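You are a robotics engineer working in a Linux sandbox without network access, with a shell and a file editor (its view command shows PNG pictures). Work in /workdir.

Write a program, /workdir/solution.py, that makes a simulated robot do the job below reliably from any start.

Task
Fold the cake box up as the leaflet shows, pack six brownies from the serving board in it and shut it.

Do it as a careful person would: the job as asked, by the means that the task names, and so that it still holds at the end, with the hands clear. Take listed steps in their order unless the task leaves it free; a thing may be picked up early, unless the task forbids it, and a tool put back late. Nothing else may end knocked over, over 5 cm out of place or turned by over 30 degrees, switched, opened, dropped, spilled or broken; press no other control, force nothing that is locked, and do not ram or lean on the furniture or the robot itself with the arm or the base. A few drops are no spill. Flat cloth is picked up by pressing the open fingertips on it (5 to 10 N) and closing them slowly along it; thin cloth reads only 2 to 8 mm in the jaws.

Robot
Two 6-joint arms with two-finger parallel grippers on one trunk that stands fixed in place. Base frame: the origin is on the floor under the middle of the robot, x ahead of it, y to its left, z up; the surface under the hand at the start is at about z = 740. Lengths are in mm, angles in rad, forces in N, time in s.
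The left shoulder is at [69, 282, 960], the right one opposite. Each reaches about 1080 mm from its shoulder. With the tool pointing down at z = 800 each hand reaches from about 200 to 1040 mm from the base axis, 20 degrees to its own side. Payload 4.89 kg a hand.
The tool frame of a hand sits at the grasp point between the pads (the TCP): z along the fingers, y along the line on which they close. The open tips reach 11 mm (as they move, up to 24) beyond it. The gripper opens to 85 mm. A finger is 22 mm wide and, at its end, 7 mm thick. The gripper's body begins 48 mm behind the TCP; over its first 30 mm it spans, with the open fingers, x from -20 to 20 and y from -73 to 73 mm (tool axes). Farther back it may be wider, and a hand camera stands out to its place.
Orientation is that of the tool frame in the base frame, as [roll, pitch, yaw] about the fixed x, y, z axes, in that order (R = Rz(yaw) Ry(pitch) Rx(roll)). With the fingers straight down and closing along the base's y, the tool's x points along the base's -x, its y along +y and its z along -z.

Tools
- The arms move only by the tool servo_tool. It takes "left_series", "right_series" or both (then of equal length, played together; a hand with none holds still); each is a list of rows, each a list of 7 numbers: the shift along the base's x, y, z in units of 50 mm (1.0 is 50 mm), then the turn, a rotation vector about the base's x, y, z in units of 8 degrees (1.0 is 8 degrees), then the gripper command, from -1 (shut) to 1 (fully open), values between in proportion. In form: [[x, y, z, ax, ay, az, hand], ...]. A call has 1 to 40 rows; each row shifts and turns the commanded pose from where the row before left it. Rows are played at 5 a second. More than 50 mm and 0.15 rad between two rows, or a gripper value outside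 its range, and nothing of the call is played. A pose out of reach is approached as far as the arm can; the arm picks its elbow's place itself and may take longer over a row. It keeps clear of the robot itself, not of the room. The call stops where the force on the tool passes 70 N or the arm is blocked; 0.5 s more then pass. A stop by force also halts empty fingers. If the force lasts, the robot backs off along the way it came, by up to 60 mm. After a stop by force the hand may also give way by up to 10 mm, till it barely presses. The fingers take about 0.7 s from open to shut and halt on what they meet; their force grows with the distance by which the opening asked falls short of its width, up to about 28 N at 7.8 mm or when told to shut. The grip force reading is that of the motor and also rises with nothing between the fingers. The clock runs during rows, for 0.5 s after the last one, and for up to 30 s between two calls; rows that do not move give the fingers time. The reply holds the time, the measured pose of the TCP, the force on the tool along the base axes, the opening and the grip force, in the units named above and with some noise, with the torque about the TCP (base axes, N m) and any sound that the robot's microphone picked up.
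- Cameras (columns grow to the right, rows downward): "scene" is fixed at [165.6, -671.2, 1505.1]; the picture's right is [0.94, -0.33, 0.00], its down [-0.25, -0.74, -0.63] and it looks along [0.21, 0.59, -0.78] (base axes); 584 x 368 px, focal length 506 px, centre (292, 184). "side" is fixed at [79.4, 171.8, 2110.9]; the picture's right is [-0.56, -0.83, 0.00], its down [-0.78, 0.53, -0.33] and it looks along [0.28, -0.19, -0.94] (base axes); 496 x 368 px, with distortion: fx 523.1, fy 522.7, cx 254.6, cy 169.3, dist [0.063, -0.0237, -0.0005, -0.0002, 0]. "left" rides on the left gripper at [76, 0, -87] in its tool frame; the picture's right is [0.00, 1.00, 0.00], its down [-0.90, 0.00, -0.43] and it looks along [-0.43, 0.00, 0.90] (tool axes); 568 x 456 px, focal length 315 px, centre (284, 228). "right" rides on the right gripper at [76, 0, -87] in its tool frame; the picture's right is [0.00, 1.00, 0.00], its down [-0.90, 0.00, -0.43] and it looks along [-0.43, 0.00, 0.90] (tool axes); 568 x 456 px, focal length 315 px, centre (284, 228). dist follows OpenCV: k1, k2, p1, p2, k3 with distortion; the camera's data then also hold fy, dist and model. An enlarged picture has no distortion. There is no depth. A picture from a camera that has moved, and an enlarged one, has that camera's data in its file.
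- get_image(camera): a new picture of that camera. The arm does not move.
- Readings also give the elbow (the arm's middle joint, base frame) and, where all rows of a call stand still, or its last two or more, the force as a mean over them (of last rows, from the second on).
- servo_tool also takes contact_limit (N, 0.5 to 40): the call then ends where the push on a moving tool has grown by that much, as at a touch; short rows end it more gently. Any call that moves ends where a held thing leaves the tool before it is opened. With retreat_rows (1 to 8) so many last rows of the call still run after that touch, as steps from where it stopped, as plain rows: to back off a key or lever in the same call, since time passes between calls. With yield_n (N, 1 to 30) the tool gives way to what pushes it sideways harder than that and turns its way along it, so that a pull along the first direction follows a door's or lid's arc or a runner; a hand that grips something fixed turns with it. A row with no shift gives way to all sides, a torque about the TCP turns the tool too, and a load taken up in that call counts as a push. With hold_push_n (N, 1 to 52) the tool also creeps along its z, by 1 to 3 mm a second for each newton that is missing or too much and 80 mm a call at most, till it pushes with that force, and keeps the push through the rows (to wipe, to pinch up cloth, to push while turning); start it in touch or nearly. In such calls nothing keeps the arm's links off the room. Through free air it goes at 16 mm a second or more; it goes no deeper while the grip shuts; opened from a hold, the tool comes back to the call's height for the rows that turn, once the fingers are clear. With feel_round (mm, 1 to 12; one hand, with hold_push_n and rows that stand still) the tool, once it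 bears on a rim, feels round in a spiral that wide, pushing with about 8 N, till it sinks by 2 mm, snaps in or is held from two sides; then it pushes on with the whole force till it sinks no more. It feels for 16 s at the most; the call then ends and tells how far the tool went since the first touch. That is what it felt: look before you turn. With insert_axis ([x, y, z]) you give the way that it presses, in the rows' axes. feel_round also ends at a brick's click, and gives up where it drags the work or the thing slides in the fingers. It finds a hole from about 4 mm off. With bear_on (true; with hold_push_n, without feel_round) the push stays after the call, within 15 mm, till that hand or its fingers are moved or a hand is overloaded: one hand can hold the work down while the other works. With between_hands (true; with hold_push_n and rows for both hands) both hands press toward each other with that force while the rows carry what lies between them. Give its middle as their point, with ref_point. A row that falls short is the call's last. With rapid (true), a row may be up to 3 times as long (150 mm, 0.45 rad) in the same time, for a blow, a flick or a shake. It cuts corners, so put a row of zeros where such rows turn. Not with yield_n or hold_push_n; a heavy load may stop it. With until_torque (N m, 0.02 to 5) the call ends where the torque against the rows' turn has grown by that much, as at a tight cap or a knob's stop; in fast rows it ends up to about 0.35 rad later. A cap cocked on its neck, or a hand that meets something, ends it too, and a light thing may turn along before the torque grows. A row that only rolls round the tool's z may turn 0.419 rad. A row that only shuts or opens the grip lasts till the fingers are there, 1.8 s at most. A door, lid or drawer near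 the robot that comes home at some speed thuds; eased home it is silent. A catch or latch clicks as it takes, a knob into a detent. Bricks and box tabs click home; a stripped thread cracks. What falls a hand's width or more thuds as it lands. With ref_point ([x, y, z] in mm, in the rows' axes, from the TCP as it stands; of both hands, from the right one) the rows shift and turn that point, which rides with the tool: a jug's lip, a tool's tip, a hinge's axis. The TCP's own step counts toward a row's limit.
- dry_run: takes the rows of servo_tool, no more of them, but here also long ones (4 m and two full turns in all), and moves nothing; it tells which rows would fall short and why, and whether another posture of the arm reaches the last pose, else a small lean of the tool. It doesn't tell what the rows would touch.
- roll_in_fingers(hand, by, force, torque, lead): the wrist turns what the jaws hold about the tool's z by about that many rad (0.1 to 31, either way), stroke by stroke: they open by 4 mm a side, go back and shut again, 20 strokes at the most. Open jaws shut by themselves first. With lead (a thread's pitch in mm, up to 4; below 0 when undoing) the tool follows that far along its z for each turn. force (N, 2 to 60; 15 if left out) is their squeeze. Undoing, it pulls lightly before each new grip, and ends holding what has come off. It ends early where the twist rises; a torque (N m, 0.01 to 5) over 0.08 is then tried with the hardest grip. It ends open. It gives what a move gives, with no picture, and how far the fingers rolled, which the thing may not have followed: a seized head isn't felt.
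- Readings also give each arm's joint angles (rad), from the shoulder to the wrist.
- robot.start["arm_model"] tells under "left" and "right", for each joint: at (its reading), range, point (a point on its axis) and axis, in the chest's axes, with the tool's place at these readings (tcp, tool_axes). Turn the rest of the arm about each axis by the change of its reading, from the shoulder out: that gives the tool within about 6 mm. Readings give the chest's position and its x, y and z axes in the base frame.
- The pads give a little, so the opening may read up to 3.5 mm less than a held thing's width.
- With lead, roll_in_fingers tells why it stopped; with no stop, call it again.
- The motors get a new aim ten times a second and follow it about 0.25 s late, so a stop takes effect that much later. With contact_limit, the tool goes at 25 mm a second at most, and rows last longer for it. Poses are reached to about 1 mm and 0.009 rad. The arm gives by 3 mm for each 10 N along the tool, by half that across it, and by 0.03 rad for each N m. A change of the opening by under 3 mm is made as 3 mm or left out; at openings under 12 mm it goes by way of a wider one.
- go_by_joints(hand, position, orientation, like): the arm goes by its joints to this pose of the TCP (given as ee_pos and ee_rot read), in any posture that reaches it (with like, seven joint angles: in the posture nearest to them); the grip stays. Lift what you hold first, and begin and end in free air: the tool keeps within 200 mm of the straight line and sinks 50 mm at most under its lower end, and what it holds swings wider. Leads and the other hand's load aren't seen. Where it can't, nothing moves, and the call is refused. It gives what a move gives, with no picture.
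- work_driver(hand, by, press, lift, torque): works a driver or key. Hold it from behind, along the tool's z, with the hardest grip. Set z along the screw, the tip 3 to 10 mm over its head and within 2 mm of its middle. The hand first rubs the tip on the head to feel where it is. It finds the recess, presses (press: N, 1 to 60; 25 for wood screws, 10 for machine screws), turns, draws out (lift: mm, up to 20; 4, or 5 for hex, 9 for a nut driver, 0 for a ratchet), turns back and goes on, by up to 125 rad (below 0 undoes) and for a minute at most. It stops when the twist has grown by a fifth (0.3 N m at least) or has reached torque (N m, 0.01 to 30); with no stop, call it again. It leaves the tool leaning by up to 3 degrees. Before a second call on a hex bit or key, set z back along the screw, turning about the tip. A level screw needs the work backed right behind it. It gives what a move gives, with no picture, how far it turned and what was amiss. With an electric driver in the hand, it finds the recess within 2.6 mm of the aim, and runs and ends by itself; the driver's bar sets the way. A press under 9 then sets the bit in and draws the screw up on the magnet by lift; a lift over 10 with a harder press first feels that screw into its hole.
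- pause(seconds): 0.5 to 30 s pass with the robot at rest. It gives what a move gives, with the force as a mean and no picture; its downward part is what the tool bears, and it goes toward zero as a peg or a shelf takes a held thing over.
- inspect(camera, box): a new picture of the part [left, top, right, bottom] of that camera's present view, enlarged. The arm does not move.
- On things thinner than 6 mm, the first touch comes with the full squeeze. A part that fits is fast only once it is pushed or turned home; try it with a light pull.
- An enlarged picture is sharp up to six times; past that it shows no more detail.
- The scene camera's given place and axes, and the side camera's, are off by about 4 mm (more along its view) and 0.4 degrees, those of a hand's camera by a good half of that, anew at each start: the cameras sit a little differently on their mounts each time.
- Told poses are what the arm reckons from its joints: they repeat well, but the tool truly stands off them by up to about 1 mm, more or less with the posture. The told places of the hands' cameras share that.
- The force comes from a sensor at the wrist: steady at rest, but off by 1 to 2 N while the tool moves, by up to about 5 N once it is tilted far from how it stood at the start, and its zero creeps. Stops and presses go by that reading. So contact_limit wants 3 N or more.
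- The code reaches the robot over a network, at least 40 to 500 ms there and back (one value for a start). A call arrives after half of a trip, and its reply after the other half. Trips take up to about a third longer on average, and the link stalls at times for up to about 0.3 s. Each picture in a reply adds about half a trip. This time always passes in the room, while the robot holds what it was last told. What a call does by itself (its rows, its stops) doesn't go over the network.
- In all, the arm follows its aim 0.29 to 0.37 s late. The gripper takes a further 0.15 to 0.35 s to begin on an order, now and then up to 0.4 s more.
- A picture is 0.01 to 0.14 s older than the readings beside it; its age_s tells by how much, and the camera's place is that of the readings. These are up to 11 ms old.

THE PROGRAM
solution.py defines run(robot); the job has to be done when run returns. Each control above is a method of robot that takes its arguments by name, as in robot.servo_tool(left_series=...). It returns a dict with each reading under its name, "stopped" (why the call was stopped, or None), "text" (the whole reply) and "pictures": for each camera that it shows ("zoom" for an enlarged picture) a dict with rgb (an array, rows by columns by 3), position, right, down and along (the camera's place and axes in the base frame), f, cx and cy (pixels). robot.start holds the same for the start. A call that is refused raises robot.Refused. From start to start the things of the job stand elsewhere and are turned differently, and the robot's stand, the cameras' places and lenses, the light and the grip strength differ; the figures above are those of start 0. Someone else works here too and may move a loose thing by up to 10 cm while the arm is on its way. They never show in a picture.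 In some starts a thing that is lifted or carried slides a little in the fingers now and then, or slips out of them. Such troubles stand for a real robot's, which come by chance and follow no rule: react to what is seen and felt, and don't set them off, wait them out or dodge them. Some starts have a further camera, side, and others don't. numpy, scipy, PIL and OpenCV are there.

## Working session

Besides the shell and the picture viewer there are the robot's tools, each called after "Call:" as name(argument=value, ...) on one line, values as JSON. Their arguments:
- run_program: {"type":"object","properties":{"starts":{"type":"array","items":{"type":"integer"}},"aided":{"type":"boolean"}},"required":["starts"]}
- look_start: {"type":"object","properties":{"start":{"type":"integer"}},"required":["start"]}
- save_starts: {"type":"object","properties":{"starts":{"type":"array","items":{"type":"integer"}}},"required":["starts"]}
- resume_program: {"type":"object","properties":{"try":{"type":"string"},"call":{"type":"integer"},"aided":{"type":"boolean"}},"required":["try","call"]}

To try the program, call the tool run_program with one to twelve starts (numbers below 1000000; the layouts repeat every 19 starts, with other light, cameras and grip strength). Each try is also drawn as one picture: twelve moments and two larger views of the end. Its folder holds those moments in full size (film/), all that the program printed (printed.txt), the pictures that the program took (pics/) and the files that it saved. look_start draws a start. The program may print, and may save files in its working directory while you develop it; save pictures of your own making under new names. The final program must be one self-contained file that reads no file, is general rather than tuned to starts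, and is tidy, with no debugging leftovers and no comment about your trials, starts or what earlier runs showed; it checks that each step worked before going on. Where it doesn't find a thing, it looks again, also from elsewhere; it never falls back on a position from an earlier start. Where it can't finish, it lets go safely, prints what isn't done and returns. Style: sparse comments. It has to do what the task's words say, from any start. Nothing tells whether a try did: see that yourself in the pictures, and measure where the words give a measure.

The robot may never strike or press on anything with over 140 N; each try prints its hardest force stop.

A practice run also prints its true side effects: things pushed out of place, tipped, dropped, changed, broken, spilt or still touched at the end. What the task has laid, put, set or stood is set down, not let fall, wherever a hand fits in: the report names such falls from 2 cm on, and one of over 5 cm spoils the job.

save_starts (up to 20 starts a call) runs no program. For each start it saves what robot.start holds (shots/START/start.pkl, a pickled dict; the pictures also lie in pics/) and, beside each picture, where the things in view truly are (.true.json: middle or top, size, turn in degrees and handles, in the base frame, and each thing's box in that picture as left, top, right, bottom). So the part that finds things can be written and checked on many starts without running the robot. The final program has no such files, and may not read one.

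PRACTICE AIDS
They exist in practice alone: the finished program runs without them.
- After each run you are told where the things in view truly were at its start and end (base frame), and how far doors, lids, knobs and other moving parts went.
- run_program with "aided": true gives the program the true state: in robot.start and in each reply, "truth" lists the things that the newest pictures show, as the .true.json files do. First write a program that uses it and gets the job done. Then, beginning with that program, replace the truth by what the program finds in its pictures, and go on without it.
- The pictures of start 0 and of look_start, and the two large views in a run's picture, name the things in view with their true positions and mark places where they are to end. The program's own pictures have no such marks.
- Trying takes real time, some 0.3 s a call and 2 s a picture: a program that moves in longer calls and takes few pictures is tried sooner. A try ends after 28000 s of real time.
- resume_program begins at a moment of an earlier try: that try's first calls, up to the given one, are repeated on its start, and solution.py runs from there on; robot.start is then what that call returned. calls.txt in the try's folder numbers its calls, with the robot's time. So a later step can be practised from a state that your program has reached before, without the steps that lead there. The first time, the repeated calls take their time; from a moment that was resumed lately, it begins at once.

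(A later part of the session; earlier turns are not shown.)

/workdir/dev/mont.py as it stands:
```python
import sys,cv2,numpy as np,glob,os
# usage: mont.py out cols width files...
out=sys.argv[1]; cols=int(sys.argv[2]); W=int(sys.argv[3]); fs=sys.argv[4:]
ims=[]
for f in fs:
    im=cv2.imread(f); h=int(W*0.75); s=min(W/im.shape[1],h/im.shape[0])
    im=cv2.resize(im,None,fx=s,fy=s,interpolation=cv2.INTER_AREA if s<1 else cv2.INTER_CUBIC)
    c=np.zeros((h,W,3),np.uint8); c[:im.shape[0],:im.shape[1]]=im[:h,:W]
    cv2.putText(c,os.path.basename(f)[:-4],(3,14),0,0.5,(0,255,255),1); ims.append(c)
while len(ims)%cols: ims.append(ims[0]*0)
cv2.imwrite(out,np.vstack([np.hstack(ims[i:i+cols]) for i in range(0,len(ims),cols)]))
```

Call:
run_program(starts=[350,351,352,353,354,355,356,357,358,359,360,361])

```text
start 350: the program ran to its end; ended at 1101 s after 441 calls; force stops 0; side effects: none; picture: runs/215_start350/film.png
truly, at the start (base frame, mm): cake box middle [618.0, 30.0, 741.0], turned 125.0 degrees; brownie middle [895.0, 16.0, 759.0], turned -133.0 degrees; cake box inside top [616.0, 29.0, 743.0], turned 125.0 degrees; brownie middle [845.0, -36.0, 759.0], turned -140.0 degrees; brownie middle [739.0, -134.0, 759.0], turned -131.0 degrees; brownie middle [639.0, -238.0, 759.0], turned -134.0 degrees; brownie middle [795.0, -88.0, 759.0], turned -135.0 degrees; brownie middle [689.0, -186.0, 759.0], turned -138.0 degrees; cake box right side middle [560.0, 113.0, 741.0], turned to 0.0 degrees (shut 90.0, open 0.0); cake box right back ear middle [473.0, 53.0, 741.0], turned to 0.0 degrees (shut 90.0, open 0.0); cake box right front ear middle [649.0, 174.0, 741.0], turned to 0.0 degrees (shut 90.0, open 0.0); cake box back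 wall middle [530.0, -31.0, 741.0], turned to -0.0 degrees (shut 90.0, open 0.0); cake box front wall middle [705.0, 90.0, 741.0], turned to -0.0 degrees (shut 90.0, open 0.0); cake box wall top middle [724.0, 103.0, 741.0], turned to 0.0 degrees (shut 90.0, open 0.0); cake box inner wall middle [742.0, 116.0, 741.0], turned to 0.0 degrees (shut 90.0, open 0.0); cake box right lid wing middle [393.0, -14.0, 741.0], turned to 0.0 degrees (shut 90.0, open 0.0)
truly, at the end (base frame, mm): cake box middle [687.0, 78.0, 741.0], turned 136.0 degrees; brownie middle [674.0, 132.0, 754.0], turned -133.0 degrees; cake box inside top [686.0, 77.0, 743.0], turned 136.0 degrees; brownie middle [706.0, 102.0, 754.0], turned -134.0 degrees; brownie middle [741.0, 69.0, 754.0], turned -133.0 degrees; brownie middle [632.0, 87.0, 754.0], turned -133.0 degrees; brownie middle [665.0, 55.0, 754.0], turned -133.0 degrees; brownie middle [698.0, 23.0, 754.0], turned -133.0 degrees
truly, parts that move: cake box right side turns from 90 (shut) to 0 (open) degrees: 0 at the start, 0 to 150.9 on the way, 89.1 at the end; cake box right back ear turns from 90 (shut) to 0 (open) degrees: 0 at the start, -45 to 155.6 on the way, 89.2 at the end; cake box right front ear turns from 90 (shut) to 0 (open) degrees: 0 at the start, -45.1 to 157.7 on the way, 89.5 at the end; cake box back wall turns from 90 (shut) to 0 (open) degrees: -0 at the start, -0.2 to 90.6 on the way, 86.8 at the end; cake box front wall turns from 90 (shut) to 0 (open) degrees: -0 at the start, -0.1 to 90.9 on the way, 89.2 at the end; cake box wall top turns from 90 (shut) to 0 (open) degrees: 0 at the start, 0 to 103.5 on the way, 91.7 at the end; cake box inner wall turns from 90 (shut) to 0 (open) degrees: 0 at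 the start, -2.4 to 110.1 on the way, 87.3 at the end; cake box right lid wing turns from 90 (shut) to 0 (open) degrees: 0 at the start, 0 to 172 on the way, 92.8 at the end
The box is folded, packed with six brownies and shut.

start 351: the program ran to its end; ended at 502 s after 196 calls; force stops 0; side effects: none; picture: runs/215_start351/film.png
truly, at the start (base frame, mm): cake box middle [500.0, 1.0, 741.0], turned 141.0 degrees; brownie middle [531.0, -290.0, 759.0], turned -136.0 degrees; cake box inside top [499.0, 0.0, 743.0], turned 141.0 degrees; brownie middle [692.0, -147.0, 759.0], turned -137.0 degrees; brownie middle [583.0, -240.0, 759.0], turned -140.0 degrees; brownie middle [796.0, -47.0, 759.0], turned -135.0 degrees; brownie middle [744.0, -97.0, 759.0], turned -142.0 degrees; brownie middle [634.0, -190.0, 759.0], turned -133.0 degrees; leaflet middle [807.0, -335.0, 873.0], turned -140.0 degrees; cake box front wall middle [568.0, 84.0, 741.0], turned to -0.0 degrees (shut 90.0, open 0.0); cake box wall top middle [582.0, 101.0, 741.0], turned to 0.0 degrees (shut 90.0, open 0.0); cake box inner wall middle [596.0, 119.0, 741.0], turned to 0.0 degrees (shut 90.0, open 0.0); cake box right front ear middle [490.0, 149.0, 741.0], turned to 0.0 degrees (shut 90.0, open 0.0); cake box left front ear middle [646.0, 21.0, 741.0], turned to 0.0 degrees (shut 90.0, open 0.0); cake box left lid wing middle [438.0, -219.0, 741.0], turned to 0.0 degrees (shut 90.0, open 0.0); cake box right side middle [422.0, 66.0, 741.0], turned to 0.0 degrees (shut 90.0, open 0.0)
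truly, at the end (base frame, mm): cake box middle [658.0, 94.0, 742.0], turned 133.0 degrees; brownie middle [531.0, -290.0, 759.0], turned -136.0 degrees; cake box inside top [657.0, 93.0, 743.0], turned 133.0 degrees; brownie middle [692.0, -147.0, 759.0], turned -137.0 degrees; brownie middle [583.0, -240.0, 759.0], turned -140.0 degrees; brownie middle [796.0, -47.0, 759.0], turned -135.0 degrees; brownie middle [744.0, -97.0, 759.0], turned -142.0 degrees; brownie middle [634.0, -190.0, 759.0], turned -133.0 degrees; cake box wall top middle [719.0, 151.0, 781.0], turned to 86.8 degrees (shut 90.0, open 0.0); cake box inner wall middle [716.0, 148.0, 762.0], turned to 92.1 degrees (shut 90.0, open 0.0); cake box front wall middle [722.0, 153.0, 761.0], turned to 89.2 degrees (shut 90.0, open 0.0); cake box left front ear middle [758.0, 109.0, 761.0], turned to 89.5 degrees (shut 90.0, open 0.0); cake box right front ear middle [680.0, 193.0, 761.0], turned to 89.5 degrees (shut 90.0, open 0.0); cake box left back ear middle [635.0, -9.0, 761.0], turned to 79.6 degrees (shut 90.0, open 0.0); cake box right back ear middle [554.0, 79.0, 761.0], turned to 82.1 degrees (shut 90.0, open 0.0); cake box back wall middle [580.0, 22.0, 741.0], turned to -0.0 degrees (shut 90.0, open 0.0)
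truly, parts that move: cake box front wall turns from 90 (shut) to 0 (open) degrees: -0 at the start, -0 to 90.9 on the way, 89.2 at the end; cake box wall top turns from 90 (shut) to 0 (open) degrees: 0 at the start, 0 to 99.3 on the way, 86.8 at the end; cake box inner wall turns from 90 (shut) to 0 (open) degrees: 0 at the start, -2.4 to 110.7 on the way, 92.1 at the end; cake box right front ear turns from 90 (shut) to 0 (open) degrees: 0 at the start, -59 to 157.9 on the way, 89.5 at the end; cake box left front ear turns from 90 (shut) to 0 (open) degrees: 0 at the start, -25.9 to 155 on the way, 89.5 at the end; cake box left lid wing turns from 90 (shut) to 0 (open) degrees: 0 at the start, 0 to 0 on the way, 0 at the end; cake box right side turns from 90 (shut) to 0 (open) degrees: 0 at the start, 0 to 154.9 on the way, 90.1 at the end; cake box left back ear turns from 90 (shut) to 0 (open) degrees: 0 at the start, -25.8 to 154.5 on the way, 79.6 at the end
Stopped, as the box is not to be seen. Not done: folding the back wall, folding the lid's wings and flap, pressing the tabs home, packing the brownies, shutting the box.

start 352: the program ran to its end; ended at 1072 s after 449 calls; force stops 0; side effects: none; picture: runs/215_start352/film.png
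truly, at the start (base frame, mm): cake box middle [617.0, 173.0, 742.0], turned -67.0 degrees; brownie middle [739.0, 24.0, 759.0], turned 43.0 degrees; cake box inside top [619.0, 173.0, 743.0], turned -67.0 degrees; brownie middle [788.0, 77.0, 759.0], turned 47.0 degrees; brownie middle [690.0, -28.0, 759.0], turned 50.0 degrees; brownie middle [635.0, -75.0, 759.0], turned 46.0 degrees; brownie middle [536.0, -180.0, 759.0], turned 48.0 degrees; brownie middle [585.0, -127.0, 759.0], turned 41.0 degrees; leaflet middle [765.0, -203.0, 873.0], turned -139.0 degrees; cake box left side middle [578.0, 266.0, 742.0], turned to -0.0 degrees (shut 90.0, open 0.0); cake box left back ear middle [675.0, 307.0, 742.0], turned to 0.0 degrees (shut 90.0, open 0.0); cake box left front ear middle [479.0, 224.0, 742.0], turned to -0.0 degrees (shut 90.0, open 0.0); cake box back wall middle [715.0, 214.0, 742.0], turned to -0.1 degrees (shut 90.0, open 0.0); cake box front wall middle [519.0, 132.0, 742.0], turned to -0.0 degrees (shut 90.0, open 0.0); cake box wall top middle [498.0, 123.0, 742.0], turned to 0.0 degrees (shut 90.0, open 0.0); cake box inner wall middle [478.0, 114.0, 742.0], turned to 0.0 degrees (shut 90.0, open 0.0)
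truly, at the end (base frame, mm): cake box middle [526.0, 87.0, 741.0], turned -47.0 degrees; brownie middle [474.0, 103.0, 754.0], turned 43.0 degrees; cake box inside top [527.0, 89.0, 743.0], turned -47.0 degrees; brownie middle [505.0, 69.0, 754.0], turned 43.0 degrees; brownie middle [537.0, 36.0, 754.0], turned 43.0 degrees; brownie middle [518.0, 145.0, 754.0], turned 44.0 degrees; brownie middle [549.0, 111.0, 754.0], turned 43.0 degrees; brownie middle [581.0, 77.0, 754.0], turned 43.0 degrees; cake box left back ear middle [546.0, 188.0, 761.0], turned to 89.2 degrees (shut 90.0, open 0.0); cake box left lid wing middle [477.0, 146.0, 764.0], turned to 92.7 degrees (shut 90.0, open 0.0); cake box left side middle [470.0, 147.0, 761.0], turned to 89.2 degrees (shut 90.0, open 0.0); leaflet middle [765.0, -203.0, 873.0], turned -139.0 degrees; cake box back wall middle [590.0, 148.0, 761.0], turned to 86.8 degrees (shut 90.0, open 0.0); cake box lid middle [531.0, 92.0, 779.0], turned to 94.1 degrees (shut 90.0, open 0.0); cake box right front ear middle [505.0, -12.0, 761.0], turned to 89.5 degrees (shut 90.0, open 0.0)
truly, parts that move: cake box left side turns from 90 (shut) to 0 (open) degrees: -0 at the start, -0 to 153.9 on the way, 89.2 at the end; cake box left back ear turns from 90 (shut) to 0 (open) degrees: 0 at the start, -56.2 to 157.4 on the way, 89.2 at the end; cake box left front ear turns from 90 (shut) to 0 (open) degrees: -0 at the start, -56.3 to 159.9 on the way, 89.5 at the end; cake box back wall turns from 90 (shut) to 0 (open) degrees: -0.1 at the start, -0.2 to 90.6 on the way, 86.8 at the end; cake box front wall turns from 90 (shut) to 0 (open) degrees: -0 at the start, -0.1 to 90.7 on the way, 89.2 at the end; cake box wall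 top turns from 90 (shut) to 0 (open) degrees: 0 at the start, 0 to 106.1 on the way, 90 at the end; cake box inner wall turns from 90 (shut) to 0 (open) degrees: 0 at the start, 0 to 109.2 on the way, 89 at the end; light switch rocker turns from -7 (shut) to 7 (open) degrees: 7 at the start, 7 to 7 on the way, 7 at the end
The box is folded, packed with six brownies and shut.

start 353: the program ran to its end; ended at 1194 s after 478 calls; force stops 0; side effects: none; picture: runs/215_start353/film.png
truly, at the start (base frame, mm): cake box middle [423.0, -108.0, 741.0], turned -147.0 degrees; brownie middle [634.0, 181.0, 759.0], turned -83.0 degrees; cake box inside top [424.0, -109.0, 743.0], turned -147.0 degrees; brownie middle [664.0, -178.0, 759.0], turned -84.0 degrees; brownie middle [648.0, -35.0, 759.0], turned -81.0 degrees; brownie middle [649.0, 37.0, 759.0], turned -85.0 degrees; brownie middle [656.0, -107.0, 759.0], turned -88.0 degrees; brownie middle [642.0, 109.0, 759.0], turned -90.0 degrees; snowman head middle [653.0, 413.0, 767.0], turned -90.0 degrees; cake box left lid wing middle [615.0, -232.0, 741.0], turned to 0.0 degrees (shut 90.0, open 0.0); cake box lid flap middle [590.0, -361.0, 741.0], turned to 0.0 degrees (shut 90.0, open 0.0); cake box lid middle [537.0, -281.0, 741.0], turned to 0.0 degrees (shut 90.0, open 0.0); fir tree middle [749.0, 438.0, 790.0], turned -90.0 degrees; fence panel middle [705.0, 438.0, 766.0], turned -90.0 degrees; snowman body middle [653.0, 463.0, 766.0], turned -90.0 degrees; cake box left back ear middle [565.0, -140.0, 741.0], turned to 0.0 degrees (shut 90.0, open 0.0)
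truly, at the end (base frame, mm): cake box middle [456.0, -2.0, 741.0], turned -175.0 degrees; brownie middle [408.0, 23.0, 754.0], turned -85.0 degrees; cake box inside top [457.0, -4.0, 743.0], turned -175.0 degrees; brownie middle [455.0, 28.0, 754.0], turned -175.0 degrees; brownie middle [499.0, 32.0, 754.0], turned -85.0 degrees; brownie middle [413.0, -36.0, 754.0], turned -85.0 degrees; brownie middle [458.0, -34.0, 754.0], turned -85.0 degrees; brownie middle [504.0, -29.0, 754.0], turned -85.0 degrees; snowman head middle [653.0, 413.0, 767.0], turned -90.0 degrees; wafer roll middle [594.0, 485.0, 762.0], turned 0.0 degrees; snowman body middle [653.0, 463.0, 766.0], turned -90.0 degrees; cake box wall top middle [449.0, 81.0, 780.0], turned to 93.3 degrees (shut 90.0, open 0.0); cake box front wall middle [449.0, 84.0, 761.0], turned to 89.2 degrees (shut 90.0, open 0.0); cake box back wall middle [464.0, -90.0, 761.0], turned to 86.8 degrees (shut 90.0, open 0.0); cake box right back ear middle [404.0, -91.0, 761.0], turned to 89.2 degrees (shut 90.0, open 0.0); cake box left front ear middle [507.0, 86.0, 761.0], turned to 89.5 degrees (shut 90.0, open 0.0)
truly, parts that move: cake box left lid wing turns from 90 (shut) to 0 (open) degrees: 0 at the start, 0 to 172 on the way, 93.7 at the end; cake box lid flap turns from 90 (shut) to 0 (open) degrees: 0 at the start, 0 to 102 on the way, 85.3 at the end; cake box lid turns from 90 (shut) to 0 (open) degrees: 0 at the start, -0.6 to 94 on the way, 94 at the end; cake box left back ear turns from 90 (shut) to 0 (open) degrees: 0 at the start, -36.2 to 156.4 on the way, 89.2 at the end; cake box right lid wing turns from 90 (shut) to 0 (open) degrees: 0 at the start, 0 to 172 on the way, 93.6 at the end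; cake box back wall turns from 90 (shut) to 0 (open) degrees: -0 at the start, -0.5 to 90.6 on the way, 86.8 at the end; cake box right back ear turns from 90 (shut) to 0 (open) degrees: 0 at the start, -30 to 155.7 on the way, 89.2 at the end; cake box right side turns from 90 (shut) to 0 (open) degrees: 0 at the start, 0 to 147.2 on the way, 89.4 at the end
The box is folded, packed with six brownies and shut.

start 354: the program ran to its end; ended at 534 s after 195 calls; force stops 0; side effects: none; picture: runs/215_start354/film.png
truly, at the start (base frame, mm): cake box middle [529.0, -12.0, 741.0], turned 113.0 degrees; brownie middle [822.0, 1.0, 759.0], turned -129.0 degrees; cake box inside top [528.0, -13.0, 743.0], turned 113.0 degrees; brownie middle [677.0, -160.0, 759.0], turned -127.0 degrees; brownie middle [776.0, -55.0, 759.0], turned -136.0 degrees; brownie middle [730.0, -110.0, 759.0], turned -131.0 degrees; brownie middle [585.0, -270.0, 759.0], turned -130.0 degrees; brownie middle [631.0, -215.0, 759.0], turned -134.0 degrees; cake box right front ear middle [589.0, 123.0, 741.0], turned to 0.0 degrees (shut 90.0, open 0.0); leaflet middle [798.0, -289.0, 873.0], turned -138.0 degrees; cake box right side middle [490.0, 81.0, 741.0], turned to 0.0 degrees (shut 90.0, open 0.0); cake box front wall middle [627.0, 29.0, 741.0], turned to -0.0 degrees (shut 90.0, open 0.0); cake box wall top middle [648.0, 38.0, 741.0], turned to 0.0 degrees (shut 90.0, open 0.0); cake box inner wall middle [669.0, 47.0, 741.0], turned to 0.0 degrees (shut 90.0, open 0.0); cake box left back ear middle [471.0, -146.0, 741.0], turned to 0.0 degrees (shut 90.0, open 0.0); cake box right back ear middle [393.0, 40.0, 741.0], turned to 0.0 degrees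 (shut 90.0, open 0.0)
truly, at the end (base frame, mm): cake box middle [646.0, 93.0, 742.0], turned 139.0 degrees; brownie middle [822.0, 1.0, 759.0], turned -129.0 degrees; cake box inside top [645.0, 92.0, 743.0], turned 139.0 degrees; brownie middle [677.0, -160.0, 759.0], turned -127.0 degrees; brownie middle [776.0, -55.0, 759.0], turned -136.0 degrees; brownie middle [730.0, -110.0, 759.0], turned -131.0 degrees; brownie middle [585.0, -270.0, 759.0], turned -130.0 degrees; brownie middle [631.0, -215.0, 759.0], turned -134.0 degrees; cake box wall top middle [701.0, 156.0, 781.0], turned to 85.8 degrees (shut 90.0, open 0.0); cake box inner wall middle [698.0, 153.0, 762.0], turned to 93.1 degrees (shut 90.0, open 0.0); cake box front wall middle [703.0, 159.0, 761.0], turned to 89.2 degrees (shut 90.0, open 0.0); cake box left front ear middle [744.0, 118.0, 761.0], turned to 89.5 degrees (shut 90.0, open 0.0); cake box right front ear middle [657.0, 194.0, 761.0], turned to 89.5 degrees (shut 90.0, open 0.0); cake box left back ear middle [634.0, -12.0, 761.0], turned to 80.1 degrees (shut 90.0, open 0.0); cake box right back ear middle [545.0, 67.0, 761.0], turned to 83.6 degrees (shut 90.0, open 0.0); cake box back wall middle [576.0, 13.0, 742.0], turned to -0.0 degrees (shut 90.0, open 0.0)
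truly, parts that move: cake box right front ear turns from 90 (shut) to 0 (open) degrees: 0 at the start, -62.4 to 156.1 on the way, 89.5 at the end; cake box right side turns from 90 (shut) to 0 (open) degrees: 0 at the start, 0 to 155.8 on the way, 90.5 at the end; cake box front wall turns from 90 (shut) to 0 (open) degrees: -0 at the start, -0 to 90.7 on the way, 89.2 at the end; cake box wall top turns from 90 (shut) to 0 (open) degrees: 0 at the start, 0 to 102.3 on the way, 85.8 at the end; cake box inner wall turns from 90 (shut) to 0 (open) degrees: 0 at the start, -2.5 to 106.3 on the way, 93.1 at the end; cake box left back ear turns from 90 (shut) to 0 (open) degrees: 0 at the start, -27.4 to 153.9 on the way, 80.1 at the end; cake box right back ear turns from 90 (shut) to 0 (open) degrees: 0 at the start, -62.3 to 159.9 on the way, 83.6 at the end; cake box left side turns from 90 (shut) to 0 (open) degrees: 0 at the start, 0 to 146.2 on the way, 88.6 at the end
Stopped, as the box is not to be seen. Not done: folding the back wall, folding the lid's wings and flap, pressing the tabs home, packing the brownies, shutting the box.

start 355: the program ran to its end; ended at 1127 s after 429 calls; force stops 0; side effects: none; picture: runs/215_start355/film.png
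truly, at the start (base frame, mm): cake box middle [742.0, 198.0, 741.0], turned 135.0 degrees; brownie middle [747.0, -111.0, 759.0], turned -129.0 degrees; cake box inside top [741.0, 197.0, 743.0], turned 135.0 degrees; brownie middle [981.0, 162.0, 759.0], turned -128.0 degrees; brownie middle [838.0, 1.0, 759.0], turned -126.0 degrees; brownie middle [935.0, 107.0, 759.0], turned -135.0 degrees; brownie middle [890.0, 51.0, 759.0], turned -130.0 degrees; brownie middle [792.0, -55.0, 759.0], turned -133.0 degrees; cake box right side middle [671.0, 269.0, 741.0], turned to 0.0 degrees (shut 90.0, open 0.0); cake box right back ear middle [596.0, 194.0, 741.0], turned to 0.0 degrees (shut 90.0, open 0.0); cake box right front ear middle [747.0, 345.0, 741.0], turned to 0.0 degrees (shut 90.0, open 0.0); cake box right lid wing middle [529.0, 114.0, 741.0], turned to 0.0 degrees (shut 90.0, open 0.0); cake box back wall middle [667.0, 122.0, 741.0], turned to -0.0 degrees (shut 90.0, open 0.0); cake box lid flap middle [528.0, -17.0, 741.0], turned to 0.0 degrees (shut 90.0, open 0.0); cake box left lid wing middle [659.0, -16.0, 741.0], turned to 0.0 degrees (shut 90.0, open 0.0); cake box lid middle [596.0, 51.0, 741.0], turned to 0.0 degrees (shut 90.0, open 0.0)
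truly, at the end (base frame, mm): cake box middle [722.0, 164.0, 741.0], turned 141.0 degrees; brownie middle [706.0, 216.0, 754.0], turned -128.0 degrees; cake box inside top [721.0, 162.0, 743.0], turned 141.0 degrees; brownie middle [741.0, 188.0, 754.0], turned -129.0 degrees; brownie middle [776.0, 159.0, 754.0], turned -129.0 degrees; brownie middle [666.0, 169.0, 754.0], turned -129.0 degrees; brownie middle [702.0, 141.0, 754.0], turned -129.0 degrees; brownie middle [739.0, 111.0, 754.0], turned -129.0 degrees
truly, parts that move: cake box right side turns from 90 (shut) to 0 (open) degrees: 0 at the start, 0 to 147.1 on the way, 89.1 at the end; cake box right back ear turns from 90 (shut) to 0 (open) degrees: 0 at the start, -30 to 156.1 on the way, 89.2 at the end; cake box right front ear turns from 90 (shut) to 0 (open) degrees: 0 at the start, -30.1 to 155.5 on the way, 89.5 at the end; cake box right lid wing turns from 90 (shut) to 0 (open) degrees: 0 at the start, 0 to 172 on the way, 93.1 at the end; cake box back wall turns from 90 (shut) to 0 (open) degrees: -0 at the start, -0.1 to 90.6 on the way, 86.8 at the end; cake box lid flap turns from 90 (shut) to 0 (open) degrees: 0 at the start, 0 to 96.7 on the way, 85.4 at the end; cake box left lid wing turns from 90 (shut) to 0 (open) degrees: 0 at the start, 0 to 172 on the way, 93.5 at the end; cake box lid turns from 90 (shut) to 0 (open) degrees: 0 at the start, -0.8 to 93.9 on the way, 93.9 at the end
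The box is folded, packed with six brownies and shut.

start 356: the program ran to its end; ended at 1058 s after 437 calls; force stops 0; side effects: none; picture: runs/215_start356/film.png
truly, at the start (base frame, mm): cake box middle [582.0, -19.0, 741.0], turned 129.0 degrees; brownie middle [696.0, -143.0, 759.0], turned -135.0 degrees; cake box inside top [581.0, -20.0, 743.0], turned 129.0 degrees; brownie middle [589.0, -240.0, 759.0], turned -138.0 degrees; brownie middle [796.0, -40.0, 759.0], turned -133.0 degrees; brownie middle [640.0, -188.0, 759.0], turned -131.0 degrees; brownie middle [746.0, -91.0, 759.0], turned -140.0 degrees; brownie middle [539.0, -292.0, 759.0], turned -134.0 degrees; cake box right side middle [518.0, 60.0, 741.0], turned to 0.0 degrees (shut 90.0, open 0.0); cake box right front ear middle [601.0, 128.0, 741.0], turned to 0.0 degrees (shut 90.0, open 0.0); leaflet middle [853.0, -301.0, 873.0], turned -126.0 degrees; cake box left lid wing middle [478.0, -222.0, 741.0], turned to 0.0 degrees (shut 90.0, open 0.0); cake box front wall middle [664.0, 49.0, 741.0], turned to -0.0 degrees (shut 90.0, open 0.0); cake box wall top middle [682.0, 63.0, 741.0], turned to 0.0 degrees (shut 90.0, open 0.0); cake box left back ear middle [564.0, -163.0, 741.0], turned to 0.0 degrees (shut 90.0, open 0.0); serving board middle [669.0, -167.0, 744.0], turned -136.0 degrees
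truly, at the end (base frame, mm): cake box middle [657.0, 95.0, 741.0], turned 136.0 degrees; brownie middle [645.0, 147.0, 754.0], turned -134.0 degrees; cake box inside top [656.0, 94.0, 743.0], turned 136.0 degrees; brownie middle [677.0, 116.0, 754.0], turned -134.0 degrees; brownie middle [710.0, 84.0, 754.0], turned -134.0 degrees; brownie middle [603.0, 105.0, 754.0], turned -134.0 degrees; brownie middle [636.0, 73.0, 754.0], turned -134.0 degrees; brownie middle [668.0, 41.0, 754.0], turned -135.0 degrees; serving board middle [669.0, -168.0, 744.0], turned -137.0 degrees
truly, parts that move: cake box right side turns from 90 (shut) to 0 (open) degrees: 0 at the start, 0 to 153.3 on the way, 89.3 at the end; cake box right front ear turns from 90 (shut) to 0 (open) degrees: 0 at the start, -53.8 to 155.7 on the way, 89.5 at the end; cake box left lid wing turns from 90 (shut) to 0 (open) degrees: 0 at the start, 0 to 172 on the way, 93.1 at the end; cake box front wall turns from 90 (shut) to 0 (open) degrees: -0 at the start, -0 to 91.1 on the way, 89.2 at the end; cake box wall top turns from 90 (shut) to 0 (open) degrees: 0 at the start, 0 to 106.3 on the way, 92.5 at the end; cake box left back ear turns from 90 (shut) to 0 (open) degrees: 0 at the start, -27.7 to 153.8 on the way, 89.2 at the end; cake box left side turns from 90 (shut) to 0 (open) degrees: 0 at the start, 0 to 146.2 on the way, 89.3 at the end; cake box lid turns from 90 (shut) to 0 (open) degrees: 0 at the start, -0.8 to 94 on the way, 94 at the end
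The box is folded, packed with six brownies and shut.

start 357: the program ran to its end; ended at 1060 s after 448 calls; force stops 0; side effects: none; picture: runs/215_start357/film.png
truly, at the start (base frame, mm): cake box middle [693.0, 57.0, 742.0], turned 135.0 degrees; brownie middle [793.0, -106.0, 759.0], turned -131.0 degrees; cake box inside top [692.0, 56.0, 743.0], turned 135.0 degrees; brownie middle [695.0, -212.0, 759.0], turned -134.0 degrees; brownie middle [650.0, -267.0, 759.0], turned -130.0 degrees; brownie middle [741.0, -156.0, 759.0], turned -127.0 degrees; brownie middle [884.0, 6.0, 759.0], turned -129.0 degrees; brownie middle [839.0, -50.0, 759.0], turned -136.0 degrees; cake box right front ear middle [699.0, 204.0, 742.0], turned to -0.0 degrees (shut 90.0, open 0.0); cake box right side middle [622.0, 129.0, 742.0], turned to -0.0 degrees (shut 90.0, open 0.0); cake box left lid wing middle [608.0, -156.0, 741.0], turned to 0.0 degrees (shut 90.0, open 0.0); cake box front wall middle [769.0, 131.0, 742.0], turned to -0.0 degrees (shut 90.0, open 0.0); cake box right back ear middle [547.0, 55.0, 742.0], turned to 0.0 degrees (shut 90.0, open 0.0); cake box wall top middle [785.0, 147.0, 742.0], turned to 0.0 degrees (shut 90.0, open 0.0); cake box inner wall middle [801.0, 163.0, 742.0], turned to 0.0 degrees (shut 90.0, open 0.0); cake box lid flap middle [476.0, -156.0, 741.0], turned to 0.0 degrees (shut 90.0, open 0.0)
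truly, at the end (base frame, mm): cake box middle [683.0, 71.0, 741.0], turned 141.0 degrees; brownie middle [666.0, 122.0, 754.0], turned -129.0 degrees; cake box inside top [682.0, 70.0, 743.0], turned 141.0 degrees; brownie middle [701.0, 96.0, 754.0], turned -129.0 degrees; brownie middle [737.0, 67.0, 754.0], turned -129.0 degrees; brownie middle [628.0, 77.0, 754.0], turned -129.0 degrees; brownie middle [664.0, 47.0, 754.0], turned -129.0 degrees; brownie middle [699.0, 18.0, 754.0], turned -129.0 degrees
truly, parts that move: cake box right front ear turns from 90 (shut) to 0 (open) degrees: -0 at the start, -28.3 to 156.4 on the way, 89.5 at the end; cake box right side turns from 90 (shut) to 0 (open) degrees: -0 at the start, -0 to 146.8 on the way, 89.1 at the end; cake box left lid wing turns from 90 (shut) to 0 (open) degrees: 0 at the start, 0 to 172 on the way, 92.6 at the end; cake box front wall turns from 90 (shut) to 0 (open) degrees: -0 at the start, -0.1 to 91 on the way, 89.2 at the end; cake box right back ear turns from 90 (shut) to 0 (open) degrees: 0 at the start, -28.3 to 155.6 on the way, 89.2 at the end; cake box wall top turns from 90 (shut) to 0 (open) degrees: 0 at the start, 0 to 102.3 on the way, 91.3 at the end; cake box inner wall turns from 90 (shut) to 0 (open) degrees: 0 at the start, -2.2 to 108.6 on the way, 87.7 at the end; cake box lid flap turns from 90 (shut) to 0 (open) degrees: 0 at the start, 0 to 105.7 on the way, 85.3 at the end
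The box is folded, packed with six brownies and shut.

start 358: the program ran to its end; ended at 968 s after 431 calls; force stops 0; side effects: none; picture: runs/215_start358/film.png
truly, at the start (base frame, mm): cake box middle [670.0, 213.0, 742.0], turned -47.0 degrees; brownie middle [837.0, 91.0, 759.0], turned -138.0 degrees; cake box inside top [671.0, 214.0, 743.0], turned -47.0 degrees; brownie middle [639.0, -117.0, 759.0], turned -132.0 degrees; brownie middle [885.0, 145.0, 759.0], turned -131.0 degrees; brownie middle [687.0, -64.0, 759.0], turned -136.0 degrees; brownie middle [735.0, -10.0, 759.0], turned -129.0 degrees; brownie middle [789.0, 38.0, 759.0], turned -133.0 degrees; cake box left side middle [601.0, 287.0, 742.0], turned to -0.0 degrees (shut 90.0, open 0.0); cake box left back ear middle [678.0, 359.0, 742.0], turned to 0.0 degrees (shut 90.0, open 0.0); cake box left front ear middle [523.0, 213.0, 742.0], turned to -0.0 degrees (shut 90.0, open 0.0); cake box back wall middle [747.0, 286.0, 742.0], turned to -0.1 degrees (shut 90.0, open 0.0); cake box front wall middle [593.0, 140.0, 742.0], turned to -0.0 degrees (shut 90.0, open 0.0); cake box left lid wing middle [760.0, 424.0, 741.0], turned to 0.0 degrees (shut 90.0, open 0.0); cake box wall top middle [576.0, 125.0, 742.0], turned to 0.0 degrees (shut 90.0, open 0.0); cake box inner wall middle [560.0, 109.0, 742.0], turned to 0.0 degrees (shut 90.0, open 0.0)
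truly, at the end (base frame, mm): cake box middle [599.0, 126.0, 741.0], turned -45.0 degrees; brownie middle [546.0, 138.0, 754.0], turned -135.0 degrees; cake box inside top [600.0, 128.0, 743.0], turned -45.0 degrees; brownie middle [578.0, 106.0, 754.0], turned -135.0 degrees; brownie middle [611.0, 73.0, 754.0], turned -135.0 degrees; brownie middle [588.0, 181.0, 754.0], turned -135.0 degrees; brownie middle [619.0, 148.0, 754.0], turned -135.0 degrees; brownie middle [651.0, 114.0, 754.0], turned -135.0 degrees; cake box left back ear middle [616.0, 227.0, 761.0], turned to 89.5 degrees (shut 90.0, open 0.0); cake box left lid wing middle [548.0, 184.0, 764.0], turned to 92.6 degrees (shut 90.0, open 0.0); cake box left side middle [541.0, 184.0, 761.0], turned to 89.1 degrees (shut 90.0, open 0.0)
truly, parts that move: cake box left side turns from 90 (shut) to 0 (open) degrees: -0 at the start, -0 to 149.4 on the way, 89.1 at the end; cake box left back ear turns from 90 (shut) to 0 (open) degrees: 0 at the start, -38.9 to 156.3 on the way, 89.5 at the end; cake box left front ear turns from 90 (shut) to 0 (open) degrees: -0 at the start, -39 to 159 on the way, 89.5 at the end; cake box back wall turns from 90 (shut) to 0 (open) degrees: -0.1 at the start, -0.2 to 90.6 on the way, 87 at the end; cake box front wall turns from 90 (shut) to 0 (open) degrees: -0 at the start, -0.1 to 90.8 on the way, 89.2 at the end; cake box left lid wing turns from 90 (shut) to 0 (open) degrees: 0 at the start, 0 to 172 on the way, 92.6 at the end; cake box wall top turns from 90 (shut) to 0 (open) degrees: 0 at the start, 0 to 106 on the way, 89.5 at the end; cake box inner wall turns from 90 (shut) to 0 (open) degrees: 0 at the start, -3.6 to 107.7 on the way, 89.4 at the end
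The box is folded, packed with six brownies and shut.

start 359: the program ran to its end; ended at 997 s after 454 calls; force stops 0; side effects: none; picture: runs/215_start359/film.png
truly, at the start (base frame, mm): cake box middle [638.0, 193.0, 741.0], turned 146.0 degrees; brownie middle [771.0, 7.0, 759.0], turned -137.0 degrees; cake box inside top [637.0, 192.0, 743.0], turned 146.0 degrees; brownie middle [626.0, -152.0, 759.0], turned -135.0 degrees; brownie middle [818.0, 62.0, 759.0], turned -130.0 degrees; brownie middle [725.0, -48.0, 759.0], turned -132.0 degrees; brownie middle [672.0, -97.0, 759.0], turned -128.0 degrees; brownie middle [579.0, -207.0, 759.0], turned -131.0 degrees; leaflet middle [864.0, -167.0, 873.0], turned -131.0 degrees; cake box right side middle [554.0, 250.0, 741.0], turned to 0.0 degrees (shut 90.0, open 0.0); cake box front wall middle [698.0, 281.0, 741.0], turned to -0.0 degrees (shut 90.0, open 0.0); cake box right front ear middle [615.0, 339.0, 741.0], turned to 0.0 degrees (shut 90.0, open 0.0); cake box wall top middle [711.0, 300.0, 741.0], turned to 0.0 degrees (shut 90.0, open 0.0); cake box inner wall middle [723.0, 319.0, 741.0], turned to 0.0 degrees (shut 90.0, open 0.0); cake box left side middle [722.0, 136.0, 741.0], turned to 0.0 degrees (shut 90.0, open 0.0); cake box back wall middle [578.0, 105.0, 741.0], turned to -0.0 degrees (shut 90.0, open 0.0)
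truly, at the end (base frame, mm): cake box middle [632.0, 145.0, 741.0], turned 140.0 degrees; brownie middle [616.0, 197.0, 754.0], turned -130.0 degrees; cake box inside top [631.0, 144.0, 743.0], turned 140.0 degrees; brownie middle [651.0, 168.0, 754.0], turned -130.0 degrees; brownie middle [687.0, 138.0, 754.0], turned -130.0 degrees; brownie middle [578.0, 152.0, 754.0], turned -130.0 degrees; brownie middle [614.0, 121.0, 754.0], turned 140.0 degrees; brownie middle [648.0, 93.0, 754.0], turned -130.0 degrees; cake box right front ear middle [642.0, 246.0, 761.0], turned to 89.5 degrees (shut 90.0, open 0.0); cake box right side middle [570.0, 198.0, 761.0], turned to 89.2 degrees (shut 90.0, open 0.0); cake box right lid wing middle [571.0, 191.0, 764.0], turned to 92.2 degrees (shut 90.0, open 0.0)
truly, parts that move: cake box right side turns from 90 (shut) to 0 (open) degrees: 0 at the start, 0 to 149.3 on the way, 89.2 at the end; cake box front wall turns from 90 (shut) to 0 (open) degrees: -0 at the start, -0 to 91.1 on the way, 89.2 at the end; cake box right front ear turns from 90 (shut) to 0 (open) degrees: 0 at the start, -38.9 to 155.6 on the way, 89.5 at the end; cake box wall top turns from 90 (shut) to 0 (open) degrees: 0 at the start, 0 to 105.4 on the way, 90.9 at the end; cake box inner wall turns from 90 (shut) to 0 (open) degrees: 0 at the start, -2.2 to 101.5 on the way, 88.1 at the end; cake box left side turns from 90 (shut) to 0 (open) degrees: 0 at the start, 0 to 146.1 on the way, 89.2 at the end; cake box back wall turns from 90 (shut) to 0 (open) degrees: -0 at the start, -0.1 to 90.6 on the way, 86.8 at the end; cake box left lid wing turns from 90 (shut) to 0 (open) degrees: 0 at the start, 0 to 172 on the way, 92.6 at the end
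The box is folded, packed with six brownies and shut.

start 360: the program ran to its end; ended at 1033 s after 429 calls; force stops 0; side effects: none; picture: runs/215_start360/film.png
truly, at the start (base frame, mm): cake box middle [719.0, 202.0, 742.0], turned 123.0 degrees; brownie middle [907.0, 145.0, 759.0], turned -133.0 degrees; cake box inside top [717.0, 201.0, 743.0], turned 123.0 degrees; brownie middle [650.0, -108.0, 759.0], turned -134.0 degrees; brownie middle [750.0, -4.0, 759.0], turned -131.0 degrees; brownie middle [857.0, 93.0, 759.0], turned -140.0 degrees; brownie middle [807.0, 41.0, 759.0], turned -135.0 degrees; brownie middle [700.0, -56.0, 759.0], turned -138.0 degrees; cake box right side middle [664.0, 287.0, 742.0], turned to -0.0 degrees (shut 90.0, open 0.0); cake box right back ear middle [575.0, 229.0, 742.0], turned to 0.0 degrees (shut 90.0, open 0.0); cake box right front ear middle [754.0, 345.0, 742.0], turned to -0.0 degrees (shut 90.0, open 0.0); cake box back wall middle [630.0, 144.0, 742.0], turned to -0.1 degrees (shut 90.0, open 0.0); cake box right lid wing middle [493.0, 165.0, 742.0], turned to 0.0 degrees (shut 90.0, open 0.0); cake box front wall middle [808.0, 260.0, 742.0], turned to -0.1 degrees (shut 90.0, open 0.0); cake box lid middle [545.0, 89.0, 741.0], turned to 0.1 degrees (shut 90.0, open 0.0); cake box wall top middle [827.0, 272.0, 742.0], turned to -0.0 degrees (shut 90.0, open 0.0)
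truly, at the end (base frame, mm): cake box middle [652.0, 166.0, 741.0], turned 136.0 degrees; brownie middle [639.0, 220.0, 754.0], turned -135.0 degrees; cake box inside top [650.0, 165.0, 743.0], turned 136.0 degrees; brownie middle [672.0, 187.0, 754.0], turned -135.0 degrees; brownie middle [705.0, 154.0, 754.0], turned -135.0 degrees; brownie middle [597.0, 176.0, 754.0], turned -135.0 degrees; brownie middle [630.0, 143.0, 754.0], turned -135.0 degrees; brownie middle [662.0, 111.0, 754.0], turned -135.0 degrees; cake box right side middle [593.0, 223.0, 761.0], turned to 89.3 degrees (shut 90.0, open 0.0); cake box right lid wing middle [594.0, 216.0, 764.0], turned to 92.4 degrees (shut 90.0, open 0.0); cake box right front ear middle [669.0, 266.0, 761.0], turned to 89.5 degrees (shut 90.0, open 0.0)
truly, parts that move: cake box right side turns from 90 (shut) to 0 (open) degrees: -0 at the start, -0 to 152.5 on the way, 89.3 at the end; cake box right back ear turns from 90 (shut) to 0 (open) degrees: 0 at the start, -50.7 to 154.2 on the way, 89.2 at the end; cake box right front ear turns from 90 (shut) to 0 (open) degrees: -0 at the start, -50.8 to 157.1 on the way, 89.5 at the end; cake box back wall turns from 90 (shut) to 0 (open) degrees: -0.1 at the start, -0.3 to 90.6 on the way, 86.9 at the end; cake box right lid wing turns from 90 (shut) to 0 (open) degrees: 0 at the start, 0 to 172 on the way, 92.4 at the end; cake box front wall turns from 90 (shut) to 0 (open) degrees: -0.1 at the start, -0.1 to 91.2 on the way, 89.2 at the end; cake box lid turns from 90 (shut) to 0 (open) degrees: 0.1 at the start, -1 to 94.5 on the way, 94.5 at the end; cake box wall top turns from 90 (shut) to 0 (open) degrees: -0 at the start, -0 to 101.1 on the way,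 92.6 at the end
The box is folded, packed with six brownies and shut.

start 361: the program ran to its end; ended at 988 s after 453 calls; force stops 0; side effects: none; picture: runs/215_start361/film.png
truly, at the start (base frame, mm): cake box middle [374.0, -56.0, 742.0], turned 175.0 degrees; brownie middle [551.0, 113.0, 759.0], turned -96.0 degrees; cake box inside top [373.0, -57.0, 743.0], turned 175.0 degrees; brownie middle [552.0, 40.0, 759.0], turned -91.0 degrees; brownie middle [551.0, 185.0, 759.0], turned -89.0 degrees; brownie middle [545.0, -175.0, 759.0], turned -90.0 degrees; brownie middle [544.0, -31.0, 759.0], turned -87.0 degrees; brownie middle [544.0, -103.0, 759.0], turned -94.0 degrees; fir tree middle [649.0, 438.0, 790.0], turned -90.0 degrees; fence panel middle [605.0, 438.0, 766.0], turned -90.0 degrees; snowman head middle [553.0, 413.0, 767.0], turned -90.0 degrees; fir tree middle [649.0, 532.0, 790.0], turned -90.0 degrees; snowman body middle [553.0, 463.0, 766.0], turned -90.0 degrees; cake box left back ear middle [465.0, -170.0, 742.0], turned to 0.0 degrees (shut 90.0, open 0.0); candy stick middle [553.0, 511.0, 776.0], turned -90.0 degrees; fence panel middle [605.0, 532.0, 766.0], turned -90.0 degrees
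truly, at the end (base frame, mm): cake box middle [352.0, 65.0, 741.0], turned 180.0 degrees; brownie middle [306.0, 94.0, 754.0], turned -90.0 degrees; cake box inside top [352.0, 63.0, 743.0], turned 180.0 degrees; brownie middle [352.0, 94.0, 754.0], turned -90.0 degrees; brownie middle [399.0, 93.0, 754.0], turned -90.0 degrees; brownie middle [306.0, 33.0, 754.0], turned -90.0 degrees; brownie middle [351.0, 32.0, 754.0], turned -90.0 degrees; brownie middle [398.0, 31.0, 754.0], turned -90.0 degrees; snowman head middle [553.0, 413.0, 767.0], turned -90.0 degrees; cake box wall top middle [353.0, 149.0, 780.0], turned to 92.0 degrees (shut 90.0, open 0.0); cake box left front ear middle [410.0, 148.0, 761.0], turned to 89.5 degrees (shut 90.0, open 0.0); snowman body middle [553.0, 463.0, 766.0], turned -90.0 degrees; wafer roll middle [495.0, 485.0, 762.0], turned 0.0 degrees; cake box front wall middle [353.0, 152.0, 761.0], turned to 89.2 degrees (shut 90.0, open 0.0); cake box inner wall middle [353.0, 145.0, 761.0], turned to 87.0 degrees (shut 90.0, open 0.0); cake box lid flap middle [352.0, 140.0, 763.0], turned to 85.3 degrees (shut 90.0, open 0.0)
truly, parts that move: cake box left back ear turns from 90 (shut) to 0 (open) degrees: 0 at the start, -36.1 to 152.4 on the way, 89.2 at the end; cake box left lid wing turns from 90 (shut) to 0 (open) degrees: 0 at the start, 0 to 172 on the way, 92.7 at the end; cake box left side turns from 90 (shut) to 0 (open) degrees: -0 at the start, -0 to 148.7 on the way, 89.2 at the end; cake box back wall turns from 90 (shut) to 0 (open) degrees: -0.1 at the start, -0.4 to 90.6 on the way, 86.8 at the end; cake box lid turns from 90 (shut) to 0 (open) degrees: 0.1 at the start, -1 to 94 on the way, 94 at the end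; cake box left front ear turns from 90 (shut) to 0 (open) degrees: -0 at the start, -36.1 to 154.5 on the way, 89.5 at the end; cake box inner wall turns from 90 (shut) to 0 (open) degrees: 0 at the start, -0.6 to 106.7 on the way, 87 at the end; cake box wall top turns from 90 (shut) to 0 (open) degrees: 0 at the start, -0.7 to 97.7 on the way, 92 at the end
The box is folded, packed with six brownies and shut.
```

```bash
cd /workdir && for s in 351 354; do ls runs/215_start$s/pics/*.png | tail -11 | xargs -n1 basename | tr '\n' ' '; echo; done; python dev/mont.py /tmp/m.png 3 520 $(ls runs/215_start351/pics/*left.png | tail -5 | sed -n '1p;3p;4p') $(ls runs/215_start354/pics/*left.png | tail -5| sed -n '1p;3p;4p')
```

```text
167_left.png 219_left.png 220_scene.png 222_left.png 223_scene.png 225_left.png 226_scene.png 228_left.png 229_scene.png 231_left.png 232_scene.png 
165_left.png 217_left.png 218_scene.png 220_left.png 221_scene.png 223_left.png 224_scene.png 226_left.png 227_scene.png 229_left.png 230_scene.png 
```

View /tmp/m.png

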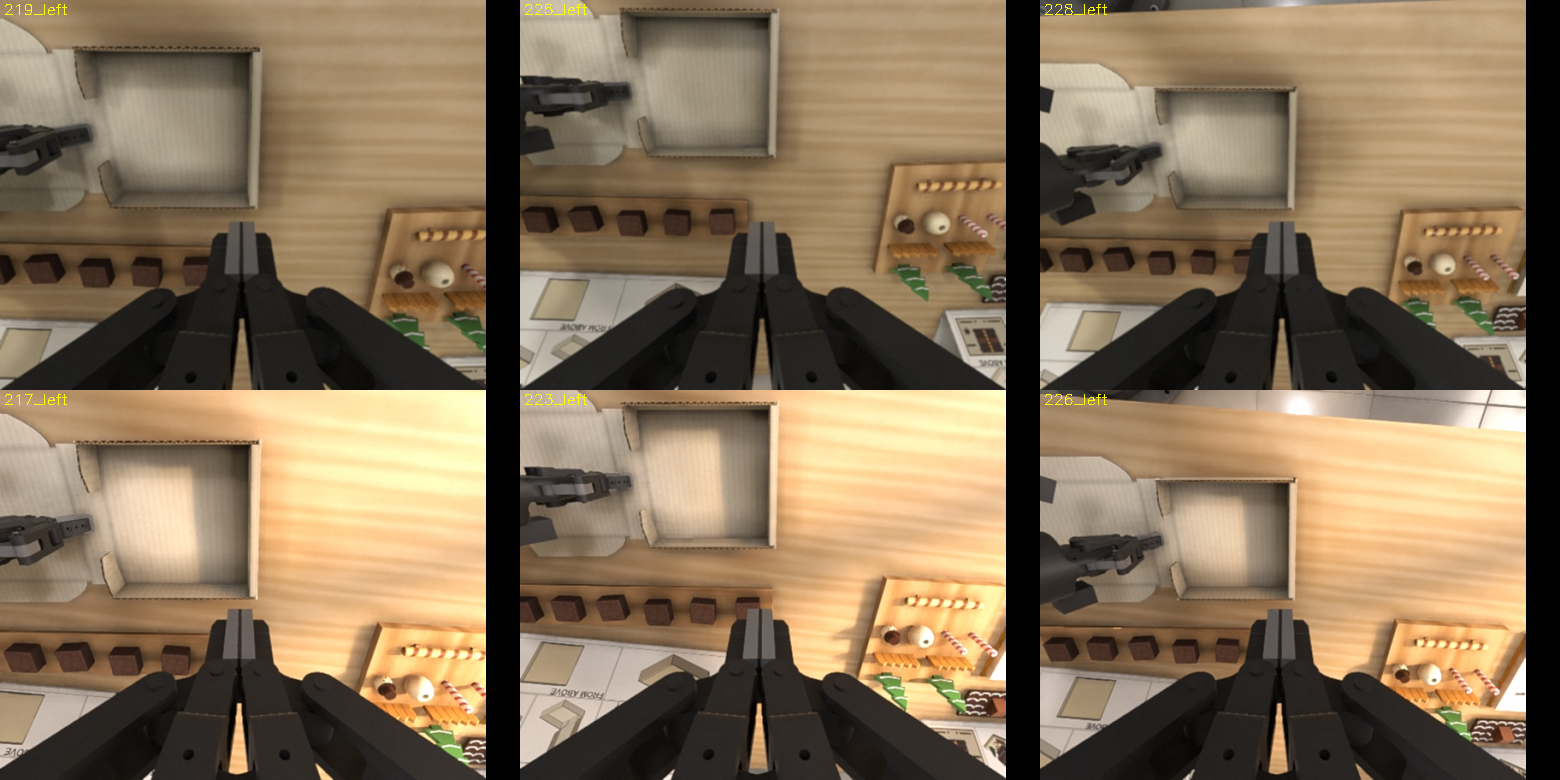

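```bash
cd /workdir && ls -t dev/*.py | head -40 | tr '\n' ' '; cat runs/215_start351/pics/219_left.json | head -c 700; echo; ls runs/215_start351/pics/*left.png | xargs -n1 basename | tr '\n' ' '
```

```text
dev/p2_215.py dev/p1_215.py dev/sol_215.py dev/p2.py dev/e_s5.py dev/e_s3.py dev/e_s6.py dev/e_s4.py dev/p1.py dev/e_s2.py dev/e_s1.py dev/shots_eval.py dev/p2_184.py dev/p1_184.py dev/sol_184.py dev/expo3.py dev/expo2.py dev/p1_183.py dev/expo.py dev/survey_off.py dev/p2_183.py dev/sol_183.py dev/e_tmp.py dev/e_top4.py dev/e_top3.py dev/e_top2.py dev/e_top.py dev/p2_174.py dev/p1_174.py dev/sol_174.py dev/e_p.py dev/e_d.py dev/e_dy.py dev/p1_149.py dev/p2_149.py dev/e_log.py dev/e_c.py dev/e_b.py dev/e_a.py dev/e_roll2.py {"position": [660.5, 189.2, 1061.4], "right": [0.7272, 0.6864, -0.0002], "down": [0.6191, -0.6556, 0.4324], "along": [0.2968, -0.3145, -0.9017], "f": 315.0, "cx": 284.0, "cy": 228.0, "age_s": 0.044}
000_left.png 005_left.png 021_left.png 024_left.png 026_left.png 037_left.png 068_left.png 074_left.png 084_left.png 094_left.png 118_left.png 151_left.png 167_left.png 219_left.png 222_left.png 225_left.png 228_left.png 231_left.png 
```

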